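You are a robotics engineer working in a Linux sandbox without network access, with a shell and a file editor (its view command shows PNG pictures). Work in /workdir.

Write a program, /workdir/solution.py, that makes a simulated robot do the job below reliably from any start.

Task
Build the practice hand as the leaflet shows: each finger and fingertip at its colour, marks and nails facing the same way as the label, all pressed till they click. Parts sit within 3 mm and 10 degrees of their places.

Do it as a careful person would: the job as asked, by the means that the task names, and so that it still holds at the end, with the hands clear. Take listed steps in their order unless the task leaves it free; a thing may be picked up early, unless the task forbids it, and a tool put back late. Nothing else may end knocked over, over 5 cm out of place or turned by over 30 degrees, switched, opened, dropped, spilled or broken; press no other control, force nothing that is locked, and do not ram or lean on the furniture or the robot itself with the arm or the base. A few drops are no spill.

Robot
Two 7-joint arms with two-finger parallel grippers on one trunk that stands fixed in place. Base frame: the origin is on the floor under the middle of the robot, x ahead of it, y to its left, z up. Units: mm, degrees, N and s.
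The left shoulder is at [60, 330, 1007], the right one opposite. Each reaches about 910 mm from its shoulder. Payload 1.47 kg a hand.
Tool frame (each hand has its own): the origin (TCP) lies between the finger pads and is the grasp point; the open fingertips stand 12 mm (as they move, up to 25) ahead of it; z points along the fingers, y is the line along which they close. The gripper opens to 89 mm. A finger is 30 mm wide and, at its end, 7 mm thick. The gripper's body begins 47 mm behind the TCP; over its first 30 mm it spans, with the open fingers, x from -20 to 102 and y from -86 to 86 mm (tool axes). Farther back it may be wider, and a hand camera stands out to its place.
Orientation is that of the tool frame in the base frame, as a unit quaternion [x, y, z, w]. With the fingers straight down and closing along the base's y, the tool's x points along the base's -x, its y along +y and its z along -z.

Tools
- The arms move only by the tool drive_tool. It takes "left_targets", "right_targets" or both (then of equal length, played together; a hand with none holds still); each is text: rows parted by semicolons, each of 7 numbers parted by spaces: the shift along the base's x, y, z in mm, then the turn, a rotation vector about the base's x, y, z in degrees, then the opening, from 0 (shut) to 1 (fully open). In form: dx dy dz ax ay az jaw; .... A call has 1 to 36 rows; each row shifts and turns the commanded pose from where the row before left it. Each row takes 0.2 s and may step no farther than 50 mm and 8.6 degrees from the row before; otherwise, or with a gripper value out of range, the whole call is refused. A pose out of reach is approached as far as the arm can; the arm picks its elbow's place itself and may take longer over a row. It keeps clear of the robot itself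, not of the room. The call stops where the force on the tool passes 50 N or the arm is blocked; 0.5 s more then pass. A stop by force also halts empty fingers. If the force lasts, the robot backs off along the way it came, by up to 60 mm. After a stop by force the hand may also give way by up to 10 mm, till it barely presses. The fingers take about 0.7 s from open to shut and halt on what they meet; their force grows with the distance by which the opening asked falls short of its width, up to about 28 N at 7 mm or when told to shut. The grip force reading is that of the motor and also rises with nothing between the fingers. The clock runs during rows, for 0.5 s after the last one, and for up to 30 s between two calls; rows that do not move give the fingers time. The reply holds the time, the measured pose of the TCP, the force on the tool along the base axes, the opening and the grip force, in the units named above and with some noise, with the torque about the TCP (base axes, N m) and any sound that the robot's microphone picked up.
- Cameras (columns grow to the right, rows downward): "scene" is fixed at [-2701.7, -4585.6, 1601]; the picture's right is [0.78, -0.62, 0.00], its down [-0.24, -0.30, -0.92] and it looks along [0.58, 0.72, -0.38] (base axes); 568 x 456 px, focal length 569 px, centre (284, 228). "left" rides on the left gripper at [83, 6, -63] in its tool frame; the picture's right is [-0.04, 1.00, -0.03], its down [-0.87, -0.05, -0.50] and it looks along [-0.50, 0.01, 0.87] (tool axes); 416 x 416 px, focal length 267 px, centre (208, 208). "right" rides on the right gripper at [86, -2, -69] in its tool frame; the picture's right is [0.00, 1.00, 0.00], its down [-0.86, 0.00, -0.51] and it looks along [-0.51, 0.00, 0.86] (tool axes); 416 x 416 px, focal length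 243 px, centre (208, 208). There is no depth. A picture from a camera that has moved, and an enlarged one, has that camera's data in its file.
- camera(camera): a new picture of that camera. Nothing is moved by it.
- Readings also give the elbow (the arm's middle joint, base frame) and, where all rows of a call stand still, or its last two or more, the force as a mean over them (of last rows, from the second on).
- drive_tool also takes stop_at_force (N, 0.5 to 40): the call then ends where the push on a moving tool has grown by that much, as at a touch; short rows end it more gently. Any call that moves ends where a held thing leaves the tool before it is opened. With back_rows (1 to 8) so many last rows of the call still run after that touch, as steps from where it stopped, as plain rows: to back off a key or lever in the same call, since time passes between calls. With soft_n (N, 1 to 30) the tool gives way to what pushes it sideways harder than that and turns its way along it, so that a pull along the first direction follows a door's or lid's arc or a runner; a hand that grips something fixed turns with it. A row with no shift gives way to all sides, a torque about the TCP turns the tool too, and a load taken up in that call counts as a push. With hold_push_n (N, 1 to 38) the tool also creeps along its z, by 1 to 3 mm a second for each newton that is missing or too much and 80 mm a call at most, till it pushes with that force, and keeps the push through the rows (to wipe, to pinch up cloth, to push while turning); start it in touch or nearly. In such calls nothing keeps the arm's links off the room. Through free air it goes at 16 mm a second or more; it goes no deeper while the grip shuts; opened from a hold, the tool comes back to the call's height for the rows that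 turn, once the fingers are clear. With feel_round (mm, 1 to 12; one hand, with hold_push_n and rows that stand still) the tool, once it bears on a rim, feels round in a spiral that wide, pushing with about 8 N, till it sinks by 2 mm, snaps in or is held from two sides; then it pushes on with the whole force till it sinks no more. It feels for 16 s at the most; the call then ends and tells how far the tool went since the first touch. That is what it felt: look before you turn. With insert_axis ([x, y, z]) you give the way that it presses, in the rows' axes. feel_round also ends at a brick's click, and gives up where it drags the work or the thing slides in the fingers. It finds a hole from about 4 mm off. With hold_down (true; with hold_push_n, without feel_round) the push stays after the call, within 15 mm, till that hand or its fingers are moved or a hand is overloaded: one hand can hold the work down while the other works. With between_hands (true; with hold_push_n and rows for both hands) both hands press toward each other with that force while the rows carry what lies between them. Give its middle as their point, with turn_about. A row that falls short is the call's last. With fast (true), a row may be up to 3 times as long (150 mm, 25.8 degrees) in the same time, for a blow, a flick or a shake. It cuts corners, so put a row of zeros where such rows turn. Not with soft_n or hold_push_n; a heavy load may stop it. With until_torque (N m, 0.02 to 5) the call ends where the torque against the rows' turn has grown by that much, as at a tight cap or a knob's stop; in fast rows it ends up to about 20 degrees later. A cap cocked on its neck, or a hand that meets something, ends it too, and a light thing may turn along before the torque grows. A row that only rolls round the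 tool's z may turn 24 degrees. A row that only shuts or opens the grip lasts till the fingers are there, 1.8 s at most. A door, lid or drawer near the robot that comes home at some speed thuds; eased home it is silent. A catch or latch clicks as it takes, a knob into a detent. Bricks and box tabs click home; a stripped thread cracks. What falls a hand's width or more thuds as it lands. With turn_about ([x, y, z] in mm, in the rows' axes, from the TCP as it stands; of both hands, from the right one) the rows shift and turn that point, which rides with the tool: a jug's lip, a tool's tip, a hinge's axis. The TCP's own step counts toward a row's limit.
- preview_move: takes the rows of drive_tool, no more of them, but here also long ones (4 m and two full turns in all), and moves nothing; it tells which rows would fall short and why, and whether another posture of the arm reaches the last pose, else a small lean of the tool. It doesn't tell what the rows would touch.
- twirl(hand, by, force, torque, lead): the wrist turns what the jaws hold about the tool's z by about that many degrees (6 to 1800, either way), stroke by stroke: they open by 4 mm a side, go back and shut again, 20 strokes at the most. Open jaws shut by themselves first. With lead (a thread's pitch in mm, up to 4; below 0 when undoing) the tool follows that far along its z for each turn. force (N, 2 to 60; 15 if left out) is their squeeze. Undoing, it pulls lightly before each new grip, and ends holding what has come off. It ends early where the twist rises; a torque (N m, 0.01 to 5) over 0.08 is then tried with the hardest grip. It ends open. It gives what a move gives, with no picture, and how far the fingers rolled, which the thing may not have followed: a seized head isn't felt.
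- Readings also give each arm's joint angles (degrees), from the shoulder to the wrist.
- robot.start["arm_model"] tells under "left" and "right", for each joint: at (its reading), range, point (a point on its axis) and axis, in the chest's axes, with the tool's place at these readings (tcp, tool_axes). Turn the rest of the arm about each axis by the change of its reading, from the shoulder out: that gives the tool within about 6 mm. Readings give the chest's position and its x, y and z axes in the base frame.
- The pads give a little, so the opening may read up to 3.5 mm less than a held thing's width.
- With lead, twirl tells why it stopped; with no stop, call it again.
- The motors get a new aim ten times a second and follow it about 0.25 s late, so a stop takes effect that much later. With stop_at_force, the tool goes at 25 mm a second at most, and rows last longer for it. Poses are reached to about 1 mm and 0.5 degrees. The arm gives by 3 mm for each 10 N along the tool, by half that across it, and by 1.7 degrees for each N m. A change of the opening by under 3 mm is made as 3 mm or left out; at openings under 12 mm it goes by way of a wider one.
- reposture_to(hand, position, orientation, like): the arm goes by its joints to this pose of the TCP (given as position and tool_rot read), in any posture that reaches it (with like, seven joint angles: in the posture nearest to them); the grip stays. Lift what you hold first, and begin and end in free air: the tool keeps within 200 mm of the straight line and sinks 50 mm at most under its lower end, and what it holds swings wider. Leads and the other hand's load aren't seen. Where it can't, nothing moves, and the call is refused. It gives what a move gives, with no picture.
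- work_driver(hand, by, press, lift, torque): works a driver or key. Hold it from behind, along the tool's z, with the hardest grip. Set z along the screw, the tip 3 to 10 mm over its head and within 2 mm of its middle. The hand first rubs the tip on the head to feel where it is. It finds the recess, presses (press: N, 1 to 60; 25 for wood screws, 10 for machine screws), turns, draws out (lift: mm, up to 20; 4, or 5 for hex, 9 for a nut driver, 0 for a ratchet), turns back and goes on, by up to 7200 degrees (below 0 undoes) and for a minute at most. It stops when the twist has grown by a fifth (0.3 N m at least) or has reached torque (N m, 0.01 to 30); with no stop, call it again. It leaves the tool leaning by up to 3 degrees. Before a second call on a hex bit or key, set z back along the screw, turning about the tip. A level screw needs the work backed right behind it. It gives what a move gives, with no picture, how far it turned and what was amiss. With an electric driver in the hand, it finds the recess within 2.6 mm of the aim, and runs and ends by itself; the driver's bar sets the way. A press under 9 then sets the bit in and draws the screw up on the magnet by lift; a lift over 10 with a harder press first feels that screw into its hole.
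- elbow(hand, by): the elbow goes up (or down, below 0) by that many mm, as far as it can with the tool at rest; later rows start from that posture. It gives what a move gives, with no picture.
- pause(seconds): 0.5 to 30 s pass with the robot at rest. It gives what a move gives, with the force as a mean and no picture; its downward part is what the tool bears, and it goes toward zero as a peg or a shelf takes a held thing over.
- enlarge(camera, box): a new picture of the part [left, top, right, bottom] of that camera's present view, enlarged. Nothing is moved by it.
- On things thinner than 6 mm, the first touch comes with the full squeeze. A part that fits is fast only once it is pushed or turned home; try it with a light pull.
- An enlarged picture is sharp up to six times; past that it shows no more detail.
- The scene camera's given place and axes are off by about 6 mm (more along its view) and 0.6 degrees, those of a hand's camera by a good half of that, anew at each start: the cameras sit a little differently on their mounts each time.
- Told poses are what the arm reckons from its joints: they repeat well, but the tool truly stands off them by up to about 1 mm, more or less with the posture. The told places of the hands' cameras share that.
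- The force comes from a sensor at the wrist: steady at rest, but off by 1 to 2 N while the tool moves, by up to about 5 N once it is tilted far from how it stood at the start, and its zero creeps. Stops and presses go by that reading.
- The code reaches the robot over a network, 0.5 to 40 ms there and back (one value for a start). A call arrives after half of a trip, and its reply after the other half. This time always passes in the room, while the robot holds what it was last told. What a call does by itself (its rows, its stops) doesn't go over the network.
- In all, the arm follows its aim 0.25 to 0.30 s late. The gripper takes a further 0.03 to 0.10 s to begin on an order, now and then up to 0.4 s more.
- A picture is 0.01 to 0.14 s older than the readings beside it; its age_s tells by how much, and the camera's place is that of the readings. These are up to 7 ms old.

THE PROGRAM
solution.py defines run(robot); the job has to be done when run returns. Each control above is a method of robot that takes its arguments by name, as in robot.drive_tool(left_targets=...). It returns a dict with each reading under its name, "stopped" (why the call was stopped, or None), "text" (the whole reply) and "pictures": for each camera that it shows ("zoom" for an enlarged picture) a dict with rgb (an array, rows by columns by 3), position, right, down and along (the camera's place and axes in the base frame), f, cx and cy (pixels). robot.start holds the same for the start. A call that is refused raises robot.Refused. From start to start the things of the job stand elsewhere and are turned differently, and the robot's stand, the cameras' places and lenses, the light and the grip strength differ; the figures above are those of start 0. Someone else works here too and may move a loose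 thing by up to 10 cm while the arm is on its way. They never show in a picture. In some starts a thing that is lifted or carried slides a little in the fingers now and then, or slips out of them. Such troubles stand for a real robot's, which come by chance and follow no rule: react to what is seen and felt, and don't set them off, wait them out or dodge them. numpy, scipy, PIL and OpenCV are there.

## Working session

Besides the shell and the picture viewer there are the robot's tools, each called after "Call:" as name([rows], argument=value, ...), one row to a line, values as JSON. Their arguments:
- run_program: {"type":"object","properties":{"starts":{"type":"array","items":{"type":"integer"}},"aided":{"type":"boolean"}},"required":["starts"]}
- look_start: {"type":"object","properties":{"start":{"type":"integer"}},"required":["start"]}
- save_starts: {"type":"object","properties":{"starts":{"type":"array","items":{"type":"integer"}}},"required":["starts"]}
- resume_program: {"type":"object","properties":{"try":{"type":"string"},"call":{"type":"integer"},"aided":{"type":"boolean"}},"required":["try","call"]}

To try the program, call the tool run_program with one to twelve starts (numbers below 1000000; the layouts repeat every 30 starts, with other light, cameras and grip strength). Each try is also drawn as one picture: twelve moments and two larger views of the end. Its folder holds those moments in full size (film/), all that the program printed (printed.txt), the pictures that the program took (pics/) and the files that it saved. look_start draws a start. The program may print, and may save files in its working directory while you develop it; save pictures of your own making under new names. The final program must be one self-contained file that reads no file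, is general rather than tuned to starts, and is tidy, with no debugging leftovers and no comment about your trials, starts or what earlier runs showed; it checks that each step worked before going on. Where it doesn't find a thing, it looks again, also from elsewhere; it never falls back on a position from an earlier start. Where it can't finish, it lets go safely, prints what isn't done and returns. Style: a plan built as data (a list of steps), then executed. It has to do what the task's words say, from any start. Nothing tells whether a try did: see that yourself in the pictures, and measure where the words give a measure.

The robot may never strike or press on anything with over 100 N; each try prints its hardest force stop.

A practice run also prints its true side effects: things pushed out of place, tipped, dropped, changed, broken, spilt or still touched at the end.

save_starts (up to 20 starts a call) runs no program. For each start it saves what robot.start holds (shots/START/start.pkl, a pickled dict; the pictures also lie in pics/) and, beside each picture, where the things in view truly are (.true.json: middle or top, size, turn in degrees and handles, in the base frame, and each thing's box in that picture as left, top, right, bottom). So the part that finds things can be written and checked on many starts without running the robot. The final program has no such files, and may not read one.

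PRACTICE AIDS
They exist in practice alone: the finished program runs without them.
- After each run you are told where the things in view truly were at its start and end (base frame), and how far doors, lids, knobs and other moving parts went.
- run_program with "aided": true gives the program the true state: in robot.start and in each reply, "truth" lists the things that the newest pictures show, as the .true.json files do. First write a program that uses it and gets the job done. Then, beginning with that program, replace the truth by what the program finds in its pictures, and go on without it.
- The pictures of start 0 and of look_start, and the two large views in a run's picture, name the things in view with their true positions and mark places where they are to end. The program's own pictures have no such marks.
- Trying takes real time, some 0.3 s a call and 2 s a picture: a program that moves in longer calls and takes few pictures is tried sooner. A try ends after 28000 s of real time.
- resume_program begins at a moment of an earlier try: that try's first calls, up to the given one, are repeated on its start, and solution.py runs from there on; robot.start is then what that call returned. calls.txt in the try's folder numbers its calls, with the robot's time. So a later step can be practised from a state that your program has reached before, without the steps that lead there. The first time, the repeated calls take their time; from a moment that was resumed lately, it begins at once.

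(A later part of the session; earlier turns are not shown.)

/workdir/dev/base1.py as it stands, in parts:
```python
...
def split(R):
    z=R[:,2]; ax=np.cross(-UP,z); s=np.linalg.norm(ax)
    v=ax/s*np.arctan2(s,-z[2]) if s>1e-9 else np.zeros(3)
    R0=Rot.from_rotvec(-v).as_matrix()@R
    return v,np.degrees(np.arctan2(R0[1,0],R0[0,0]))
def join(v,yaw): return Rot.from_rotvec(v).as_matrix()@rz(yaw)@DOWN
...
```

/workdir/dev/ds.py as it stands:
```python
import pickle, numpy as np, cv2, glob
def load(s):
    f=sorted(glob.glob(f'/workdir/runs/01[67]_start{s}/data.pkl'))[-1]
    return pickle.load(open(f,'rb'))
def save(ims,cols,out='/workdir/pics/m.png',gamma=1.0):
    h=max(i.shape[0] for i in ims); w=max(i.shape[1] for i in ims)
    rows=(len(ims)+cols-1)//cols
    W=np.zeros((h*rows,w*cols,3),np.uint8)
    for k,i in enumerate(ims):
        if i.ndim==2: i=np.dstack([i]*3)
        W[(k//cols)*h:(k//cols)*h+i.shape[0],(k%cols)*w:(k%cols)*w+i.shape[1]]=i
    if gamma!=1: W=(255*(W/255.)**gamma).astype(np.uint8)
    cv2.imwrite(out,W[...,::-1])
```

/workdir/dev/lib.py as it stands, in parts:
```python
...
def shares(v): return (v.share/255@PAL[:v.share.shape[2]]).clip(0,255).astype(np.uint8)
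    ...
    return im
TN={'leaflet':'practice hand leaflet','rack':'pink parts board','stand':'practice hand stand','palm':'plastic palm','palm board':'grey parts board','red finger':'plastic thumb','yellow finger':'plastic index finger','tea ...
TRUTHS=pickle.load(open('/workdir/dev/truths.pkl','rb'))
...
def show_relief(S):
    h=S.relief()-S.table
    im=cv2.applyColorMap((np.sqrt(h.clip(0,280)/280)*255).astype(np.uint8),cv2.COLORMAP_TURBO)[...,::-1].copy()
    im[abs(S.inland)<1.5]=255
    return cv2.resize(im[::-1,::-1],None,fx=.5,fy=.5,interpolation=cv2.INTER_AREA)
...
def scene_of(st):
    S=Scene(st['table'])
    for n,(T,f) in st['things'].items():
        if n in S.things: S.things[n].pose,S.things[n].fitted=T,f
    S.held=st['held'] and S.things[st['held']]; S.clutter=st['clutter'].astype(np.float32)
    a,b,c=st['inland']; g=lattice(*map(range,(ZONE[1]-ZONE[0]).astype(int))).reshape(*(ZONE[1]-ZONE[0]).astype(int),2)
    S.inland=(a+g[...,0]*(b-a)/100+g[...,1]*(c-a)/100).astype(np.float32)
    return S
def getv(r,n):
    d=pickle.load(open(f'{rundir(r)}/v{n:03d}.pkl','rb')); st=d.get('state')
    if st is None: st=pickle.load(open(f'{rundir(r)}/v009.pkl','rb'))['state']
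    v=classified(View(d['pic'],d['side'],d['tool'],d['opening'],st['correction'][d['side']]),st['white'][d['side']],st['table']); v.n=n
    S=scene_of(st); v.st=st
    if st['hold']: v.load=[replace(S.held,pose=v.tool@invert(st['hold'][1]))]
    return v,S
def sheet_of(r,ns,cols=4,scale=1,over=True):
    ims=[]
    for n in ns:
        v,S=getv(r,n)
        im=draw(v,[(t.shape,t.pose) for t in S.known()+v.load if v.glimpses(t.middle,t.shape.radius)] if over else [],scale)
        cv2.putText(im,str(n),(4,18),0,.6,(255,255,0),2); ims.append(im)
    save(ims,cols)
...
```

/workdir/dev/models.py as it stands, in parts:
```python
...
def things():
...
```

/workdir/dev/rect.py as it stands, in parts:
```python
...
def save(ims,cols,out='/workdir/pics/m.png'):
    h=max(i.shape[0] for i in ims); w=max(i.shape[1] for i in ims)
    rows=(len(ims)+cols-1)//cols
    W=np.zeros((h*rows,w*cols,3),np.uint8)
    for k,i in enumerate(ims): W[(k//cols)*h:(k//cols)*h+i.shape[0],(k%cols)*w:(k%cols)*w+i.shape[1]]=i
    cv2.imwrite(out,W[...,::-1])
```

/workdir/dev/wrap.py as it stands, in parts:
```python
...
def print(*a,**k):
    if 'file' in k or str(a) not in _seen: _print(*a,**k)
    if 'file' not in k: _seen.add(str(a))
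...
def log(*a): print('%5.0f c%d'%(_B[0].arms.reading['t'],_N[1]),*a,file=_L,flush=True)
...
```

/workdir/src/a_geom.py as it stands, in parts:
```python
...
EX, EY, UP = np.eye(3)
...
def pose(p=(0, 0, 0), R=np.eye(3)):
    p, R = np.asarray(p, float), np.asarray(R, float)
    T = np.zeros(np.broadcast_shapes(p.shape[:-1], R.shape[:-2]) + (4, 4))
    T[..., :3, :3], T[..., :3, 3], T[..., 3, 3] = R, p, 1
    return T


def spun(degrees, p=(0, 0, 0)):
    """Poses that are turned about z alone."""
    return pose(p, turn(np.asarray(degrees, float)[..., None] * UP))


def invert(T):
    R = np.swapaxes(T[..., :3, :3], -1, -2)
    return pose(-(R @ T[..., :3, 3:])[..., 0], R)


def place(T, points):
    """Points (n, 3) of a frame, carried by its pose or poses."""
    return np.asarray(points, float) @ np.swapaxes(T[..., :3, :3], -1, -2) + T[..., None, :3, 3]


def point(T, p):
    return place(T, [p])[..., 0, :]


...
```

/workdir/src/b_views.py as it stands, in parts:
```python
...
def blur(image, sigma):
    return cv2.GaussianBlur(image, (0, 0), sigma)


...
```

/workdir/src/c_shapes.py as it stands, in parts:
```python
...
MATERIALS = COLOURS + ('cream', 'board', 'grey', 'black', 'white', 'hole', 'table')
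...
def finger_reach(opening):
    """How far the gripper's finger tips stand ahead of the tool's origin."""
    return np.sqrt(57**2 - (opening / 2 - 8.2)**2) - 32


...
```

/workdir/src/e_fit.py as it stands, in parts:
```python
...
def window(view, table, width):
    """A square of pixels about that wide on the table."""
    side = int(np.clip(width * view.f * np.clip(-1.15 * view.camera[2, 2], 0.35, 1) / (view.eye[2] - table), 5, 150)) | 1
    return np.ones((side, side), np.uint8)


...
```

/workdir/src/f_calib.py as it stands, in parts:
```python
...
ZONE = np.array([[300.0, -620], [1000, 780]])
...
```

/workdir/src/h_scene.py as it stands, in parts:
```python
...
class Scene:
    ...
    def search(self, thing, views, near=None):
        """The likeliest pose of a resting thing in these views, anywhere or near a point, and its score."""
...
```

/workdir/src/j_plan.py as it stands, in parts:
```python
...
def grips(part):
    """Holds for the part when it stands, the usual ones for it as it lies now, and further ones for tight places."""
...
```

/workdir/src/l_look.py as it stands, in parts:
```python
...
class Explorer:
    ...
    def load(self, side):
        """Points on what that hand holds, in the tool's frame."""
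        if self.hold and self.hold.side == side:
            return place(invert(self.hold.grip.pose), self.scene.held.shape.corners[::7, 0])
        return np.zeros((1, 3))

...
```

```bash
cd /workdir; export OMP_NUM_THREADS=1; cat > dev/palm.py <<'E'
import glob,re,sys
for d in sorted(glob.glob('/workdir/runs/%s*'%sys.argv[1])):
    try: L=open(d+'/log.txt').read()
    except: continue
    if 'PART palm' not in L: continue
    L=L[L.index('PART palm'):].split('DONE palm')[0]
    if 'w56' not in L: continue
    out=[]; g=''
    for l in L.splitlines():
        l=re.sub(r' +',' ',l)
        if ' grip ' in l and 'padend' in l: g=re.search(r'w\d+ lean \d+',l)[0]+re.search(r'\[.*\]',l)[0]
        elif 'jaw 0' in l: out.append('\n    '+g+' '+l.split()[5])
        elif 'w29' in g and 'SETBACK' not in l: continue
        elif 'inhand' in l: out.append((re.search(r'err.*',l) or [''])[0][3:])
        elif ' next ' in l: out.append(l.split()[3]+re.search(r'lean \d+',l)[0][4:]+l.split()[-1])
        elif ' push ' in l and 'moved' in l: out.append('p'+re.search(r'\[.*?\]',l)[0]+l.split()[-1])
        elif ' feel ' in l and 'None' not in l: out.append('f'+l.split()[3])
        elif 'SETBACK' in l: out.append(l[l.index('SETBACK')+8:][:25].upper())
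    print(d.split('/')[-1],' '.join(out)[:520].replace('\n    w29',' | w29'))
E
python3 dev/palm.py '03[2-5]'
cat > /tmp/t.py <<'E'
exec(open('/workdir/dev/lib.py').read())
v,S=getv('035_start91',18); P=S.things['palm']
for g in grips(P)[1][::2]:
    print('%.0f'%np.degrees(np.arccos(-g.pose[2,2])),point(g.pose,finger_reach(56)*UP),'%.2f'%g.cost, point(invert(g.pose),(0,0,15)))
print(finger_reach(56))
sheet_of('035_start91',[17,18,19,21],4,1,True)
E
python3 /tmp/t.py
```

```text
034_start42 f-0.8 
    w56 lean 42[-0. -0.6 4. ] 56.0 [ 0 1 -1] stand 53low [ 0 0 -1] f19.0 p[-0.2 -0.1 -0.1]56.0 p[ 0.9 0.3 -1.7]56.0 p[-0.1 -0.4 -1.7]56.0 p[-0.1 0. -0.7]56.0  | w29 lean 0[ 5. -0. 87.7] 28.5
034_start45 
    w56 lean 43[-0. -4.6 0.9] 56.0 [ 0 1 -2] stand 50high [ 3 4 -2] f21.2 p[-0.8 -0.1 -0.6]56.0 p[-1.1 -1.4 0.4]56.0 p[ 0.1 0. -0.3]56.0 IT WOULD NOT GO IN stand 47high [ 2 3 -2] f21.5 p[ 0. -0.2 -0.4]56.0 p[-0.7 -1.5 -0.3]56.0 p[-0.3 0.1 0. ]56.0 IT WOULD NOT GO IN stand 47high [ 2 3 -2] f21.3 p[ 0.1 -0.5 -0.6]56.0 p[-1.7 -0.6 -0.1]56.0 p[0. 0.1 0. ]56.0 IT WOULD NOT GO IN stand 47high [ 2 4 -2] f21.0 p[ 0.1 -0.3 -0.5]56.0 p[-1.2 -0.5 0.1]56.0 p[ 0. -0.1 0. ]56.0 IT WOULD NOT GO IN stand 46high [ 2 3 -2] f21.1 p[
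034_start46 f1.1 THE PADS MET SOMETHING ON 
    w56 lean 49[-0. -2.9 -1.6] 56.1 [-1 0 1] stand 44low [0 2 0] f17.2 p[ 0.1 0.3 -12. ]56.1 p[0. 0. 0.]56.1  | w29 lean 0[-5. 0. 87.7] 28.4
034_start47 
    w56 lean 4[-0. -6.5 12. ] 58.9 [ 1 -1 -1] spot 4high [-2 1 0] f2.1 
    w56 lean 35[-0. -2.6 5.6] 56.4 [-1 1 0] stand 60high [ 0 -1 -2] f18.3 p[ -0.5 -0.5 -10.6]56.1 p[-0.1 0. -5.8]56.1  | w29 lean 1[ 5. -0. 87.7] 28.5
034_start48 
    w56 lean 34[-0. -2.6 5.6] 55.9 [-1 0 0] stand 60high [ 0 -2 -1] f17.1 p[ 0.2 -0.4 -16.9]55.9 p[0. 0. 0.]55.9  | w29 lean 2[-5. 0. 87.7] 28.3
034_start63 
    w56 lean 35[-0. -2.6 5.6] 56.4 [1 0 0] stand 60high [ 0 -1 -2] f17.3 p[ -0.5 0.2 -18.2]56.1 p[0. 0. 0.]56.1  | w29 lean 1[-5. 0. 87.7] 28.5 THE STAND HAS MOVED
034_start64 
    w56 lean 17[ -0. -10.5 7.4] 58.1 [1 0 1] spot 17high [ 0 0 -2] f-1.1 
    w56 lean 40[-0. -0.6 4. ] 56.1 [1 0 0] stand 51low [-2 1 -2] f16.8 p[-0.4 0. -0.3]56.1 p[-0.4 -0.1 -0.1]56.1 p[ 0.5 0.3 -5.9]56.1 p[-0.1 0. -3.4]56.1  | w29 lean 2[-5. 0. 87.7] 28.4
034_start65 
    w56 lean 34[-0. -2.6 5.6] 56.4 [ 0 -1 0] stand 61high [ 0 -2 -1] f0.3  | w29 lean 0[-5. 0. 87.7] 28.4
034_start66 
    w56 lean 5[ -0. -10.5 12. ] 58.8 [0 0 0] spot 5high [-1 0 0] f0.4 
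    w56 lean 37[-0. -2.6 5.6] 56.0 [1 2 0] stand 61high [ 0 0 -1]  | w29 lean 0[ 5. -0. 87.7] 28.3
034_start68 
    w56 lean 34[-0. -2.6 5.6] 56.1 [-1 0 -1] stand 60high [ 1 -2 0] f1.9  | w29 lean 1[ 5. -0. 87.7] 28.5
034_start74 
    w56 lean 42[-0. -0.6 4. ] 55.9 [ 0 0 -2] stand 52low [ 2 0 -1] f19.0 p[ 0.2 0.4 -1. ]55.9 p[-0.8 1.1 0.1]55.9 p[ 0.3 -0.2 -0.3]55.9 IT WOULD NOT GO IN stand 52low [7 1 0] f21.2 p[-0.6 -0.2 -0.3]55.9 p[ 5.4 2.2 -2.9]55.9 p[ 0.9 0. -0.3]55.9 p[0.1 0.1 0. ]55.9  | w29 lean 1[ 5. -0. 87.7] 28.3
035_start100 
    w56 lean 19[ -0. -10.5 7.4] 58.0 [-1 0 1] spot 19low [-1 -1 1] f-3.1 
    w56 lean 39[-0. -0.6 4. ] 55.9 [-1 0 1] stand 52low [ 0 -1 -1] f17.8 p[-0.1 0.2 -2.4]55.9 p[ 0.2 -0.2 -1.1]55.9  | w29 lean 0[-5. 0. 87.7] 28.3
035_start101  | w29 lean 1[ 5. -0. 87.7] 28.5
035_start104 
    w56 lean 42[-0. -0.6 4. ] 55.9 [0 1 0] stand 52low [-5 -1 1] f19.6 p[-1.4 0. -1.7]55.9 p[-1.4 0.1 -8.4]55.9 p[ 0. 0. -1.5]55.9 p[ 0. 0. -0.1]55.9  | w29 lean 0[ 5. -0. 87.7] 28.3
035_start106 
    w56 lean 50[-0. -2.9 -1.6] 55.9 [-1 -1 0] stand 42low [ 0 4 -2] f21.7 p[-0.1 0.3 -0.5]55.6 p[ 2.3 -6.5 -4.6]55.6 p[0. 0. 0.]55.6 p[0. 0. 0.]55.6 THE LEFT ARM DID NOT GET  THE LEFT ARM DID NOT GET  THE LEFT ARM DID NOT GET  THERE WAS NO ROOM TO TAKE THE LEFT ARM DID NOT GET  THE LEFT ARM DID NOT GET  THERE WAS NO ROOM TO TAKE  | w29 lean 11[-5. 0. 87.7] 28.3
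035_start107 
    w56 lean 4[ -0. -10.5 12. ] 58.3 [1 0 0] spot 5high [-1 1 0] f0.5 
    w56 lean 34[-0. -2.6 5.6] 56.0 [0 2 0] stand 61high [2 0 0] f18.0 p[ -0.2 0.2 -13.3]56.0 p[ 0.1 0.3 -3.2]56.0  | w29 lean 0[ 5. -0. 87.7] 28.4
035_start75 
    w56 lean 34[-0. -2.6 5.6] 56.2 [ 0 1 -1] stand 60high [ 0 0 -2] f17.2 p[-0.7 0.1 -9.2]56.2 p[-0.1 -0.3 -1. ]56.2  | w29 lean 0[ 5. -0. 87.7] 28.5
035_start90 
    w56 lean 34[-0. -2.6 5.6] 56.1 [-1 1 0] stand 60high [ 1 -1 0] f17.9 p[ -0.4 -0.1 -16.2]56.1 p[-0.3 0.1 0.1]56.1  | w29 lean 1[ 5. -0. 87.7] 28.3
035_start91 
    w56 lean 42[-0. -2.6 5.6] 55.3 [-2 -6 0] stand 53high [-5 14 7] f34.5 p[ 0.5 -1.4 -3.5]52.5 p[-0.1 1.5 -2.4]0.0 THE PALM IS NO LONGER IN  THE PALM IS NO LONGER IN  
    w56 lean 41[-0. -2.6 5.6] 56.3 [-2 -2 -1] stand 60high [ 2 -1 0] f19.2 p[ 0.4 -0.6 -11.1]56.3 p[ 0.2 0. -5. ]56.3  | w29 lean 0[ 5. -0. 87.7] 28.3
035_start97 
    w56 lean 5[-0. -6.5 12. ] 59.2 [ 2 2 -1] spot 5high [1 1 0] f1.4 
    w56 lean 49[-0. -2.9 -1.6] 56.3 [ 1 2 -1] stand 44low [4 0 0] f22.6 p[ 0. -0.2 -0.5]56.3 p[ 0.5 0.3 -0.5]56.0 p[0.1 0. 0.2]56.0 IT WOULD NOT GO IN stand 41low [7 1 0] f21.7 p[-0.2 -0.1 -0.4]56.0 p[ 0.6 0.2 -0.3]56.0 p[ 0. 0.1 -0.1]56.0 IT WOULD NOT GO IN stand 43low [9 1 0] f21.3 p[-0.1 -0.1 -0.4]56.0 p[0.9 0.4 0. ]56.0 p[-0.1 -0.1 0. ]56.0 IT WOULD NOT GO IN spot 50high [ 3 -1 -8] f-2.8 
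    w56 lean 32[-0. -2.6 5.6] 56.0 [ 1 -2 0] stand 60
035_start99 
    w56 lean 37[-0. -2.6 5.6] 56.3 [-1 0 0] stand 61high [-1 1 -1] f17.8 p[ -0.6 0. -17.6]56.0 p[-0.1 0.1 0.1]56.0  | w29 lean 0[-5. 0. 87.7] 28.5
45 [0.   7.61 8.89] 1.76 [-9.7   0.   22.51]
45 [0.   3.61 4.89] 0.54 [-9.7   0.   16.85]
45 [-0.   -0.39  0.89] 0.31 [-9.7  0.  11.2]
52 [0.   6.23 9.32] 1.68 [-8.31  0.   22.87]
52 [0.   2.23 6.2 ] 0.52 [-8.31  0.   17.79]
52 [-0.   -1.77  3.07] 0.30 [-8.31  0.   12.71]
60 [0.   4.5  9.68] 1.48 [-6.86  0.   22.69]
60 [0.   0.5  7.37] 0.46 [-6.86  0.   18.07]
60 [-0.   -3.5   5.06] 0.27 [-6.86  0.   13.45]
75 [ 0.    0.88 10.5 ] 0.85 [-4.57  0.   21.14]
75 [-0.   -3.12  9.43] 0.27 [-4.57  0.   17.  ]
75 [-0.   -7.12  8.36] 0.24 [-4.57  0.   12.86]
90 [-0. -3. 12.] 0.23 [-3.    0.   18.45]
90 [-0. -7. 12.] 0.23 [-3.    0.   14.45]
90 [ -0. -11.  12.] 0.23 [-3.    0.   10.45]
105 [ 0.    0.88 12.51] 1.01 [-2.18  0.   22.95]
105 [-0.   -3.12 12.51] 0.29 [-3.21  0.   19.08]
105 [-0.   -7.12 12.51] 0.24 [-4.25  0.   15.22]
120 [ 0.    4.5  14.01] 1.56 [ 1.39  0.   25.84]
120 [ 0.    0.5  14.01] 0.52 [-0.61  0.   22.38]
120 [-0.   -3.5  14.01] 0.32 [-2.61  0.   18.91]
21.45053788316821
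```

```bash
cd /workdir; export OMP_NUM_THREADS=1; cat > dev/t_leaf.py <<'E'
exec(open('/workdir/dev/lib.py').read())
ims=[]
for d in sorted(glob.glob('/workdir/runs/%s*'%sys.argv[1])):
    r=d.split('/')[-1]
    S=scene_of(pickle.load(open(d+'/s_palm.pkl','rb'))); im=np.ascontiguousarray(show_relief(S)); L=None
    for m in range(1,9):
        t=pickle.load(open(f'{d}/v{m:03d}.pkl','rb'))['truth']
        L=t.get('practice hand leaflet',L)
    if L:
        c=place(spun(L['yaw'],L['centre']),np.array([(1,1,0),(1,-1,0),(-1,-1,0),(-1,1,0)])*L['size']/2)
        cv2.polylines(im,[((ZONE[1]-c[:,:2])[:,::-1]/2).astype(np.int32)],True,(255,255,255),2)
    im=cv2.resize(im[:,:420],None,fx=.6,fy=.6,interpolation=cv2.INTER_AREA); cv2.putText(im,r[9:],(4,200),0,.6,(255,255,0),2); ims.append(im)
save(ims,6)
E
python3 dev/t_leaf.py '03[45]'
```

```text
(no output)
```

View /workdir/pics/m.png

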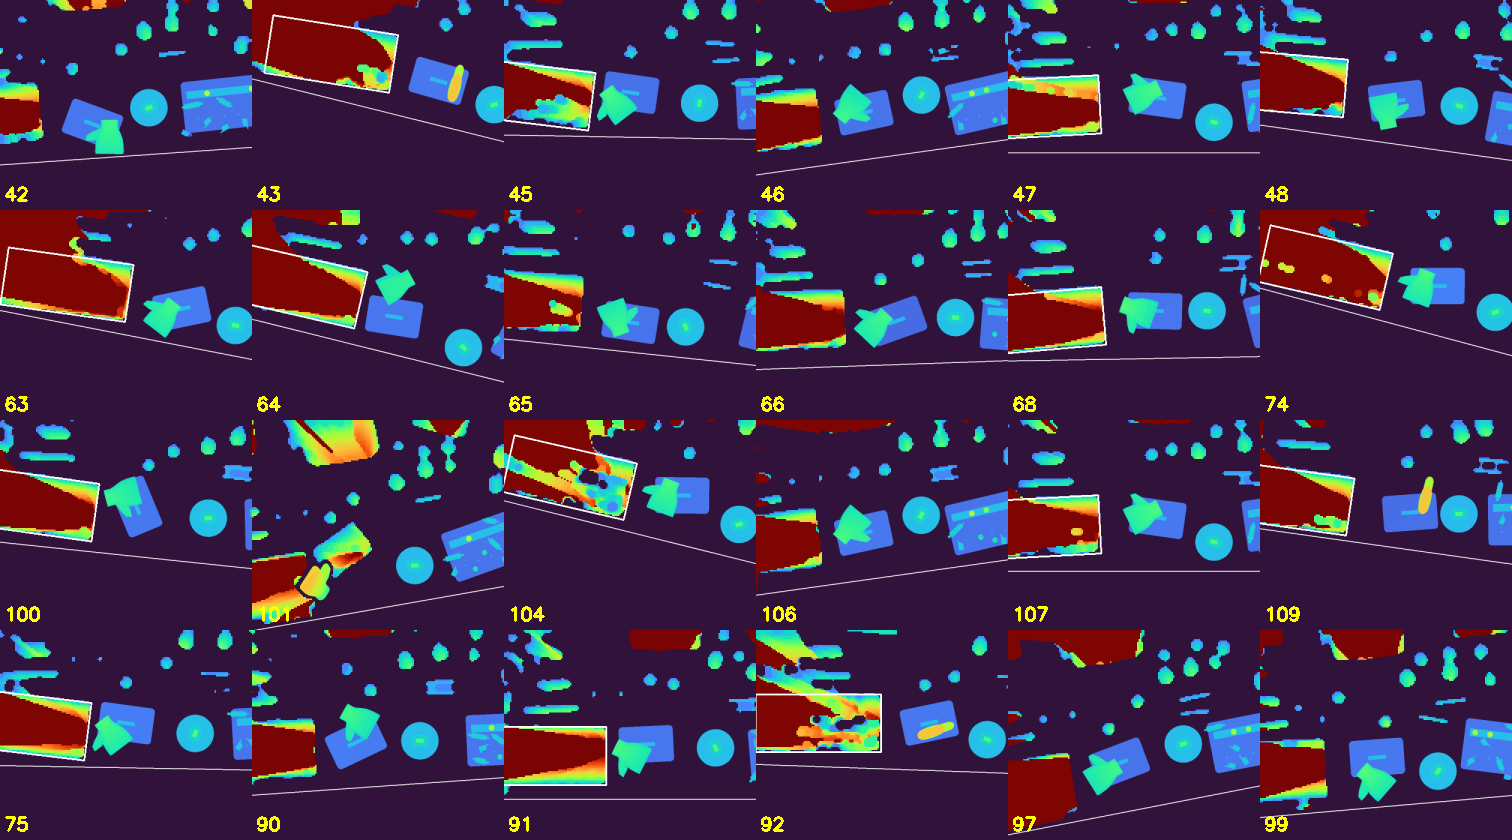

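```bash
cd /workdir; export OMP_NUM_THREADS=1; cat > /tmp/t.py <<'E'
exec(open('/workdir/dev/lib.py').read())
ims=[]
for r,ns in (('035_start92',(3,4)),('035_start104',(3,4)),('035_start101',(3,4))):
    for n in ns:
        v,S=getv(r,n)
        bare = cv2.blur(v.share[..., MATERIALS.index('table')], window(v, S.table, 7).shape) > 150
        im=shares(v); im[bare]=(0,200,0); ims+=[v.rgb.astype(np.uint8),im]
save(ims,4); print(MATERIALS)
E
python3 /tmp/t.py
```

```text
('red', 'yellow', 'teal', 'purple', 'pink', 'cream', 'board', 'grey', 'black', 'white', 'hole', 'table')
```

View /workdir/pics/m.png

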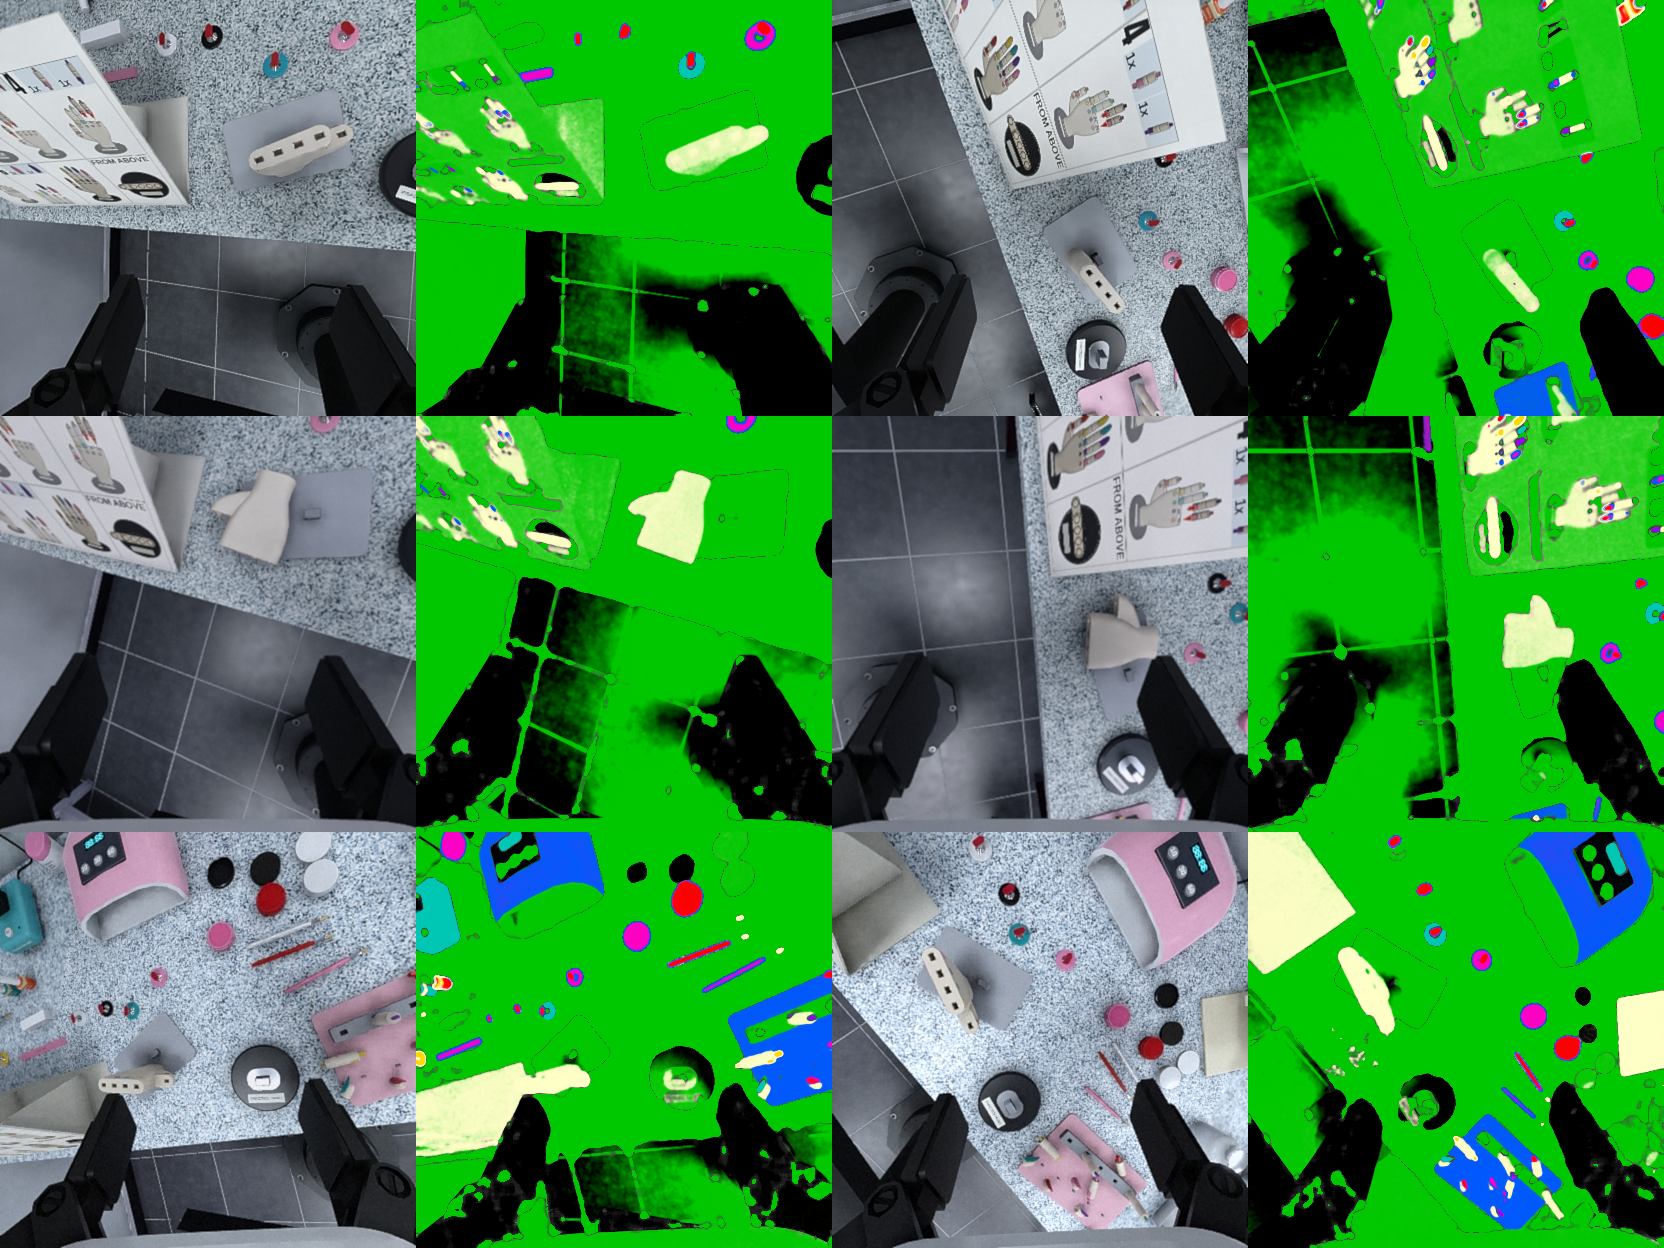

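```bash
cd /workdir; export OMP_NUM_THREADS=1; cat > /tmp/t.py <<'E'
exec(open('/workdir/dev/lib.py').read())
ims=[]
for r,ns in (('035_start92',(2,3,4)),('035_start104',(2,3,4)),('034_start45',(3,4))):
    for n in ns:
        v,S=getv(r,n)
        bare = cv2.blur(v.share[..., MATERIALS.index('table')], window(v, S.table, 7).shape) > 150
        im=v.rgb.astype(np.uint8).copy(); im[bare]=im[bare]//2+np.uint8((0,127,0)); ims+=[im]
save(ims,4)
E
python3 /tmp/t.py
```

```text
(no output)
```

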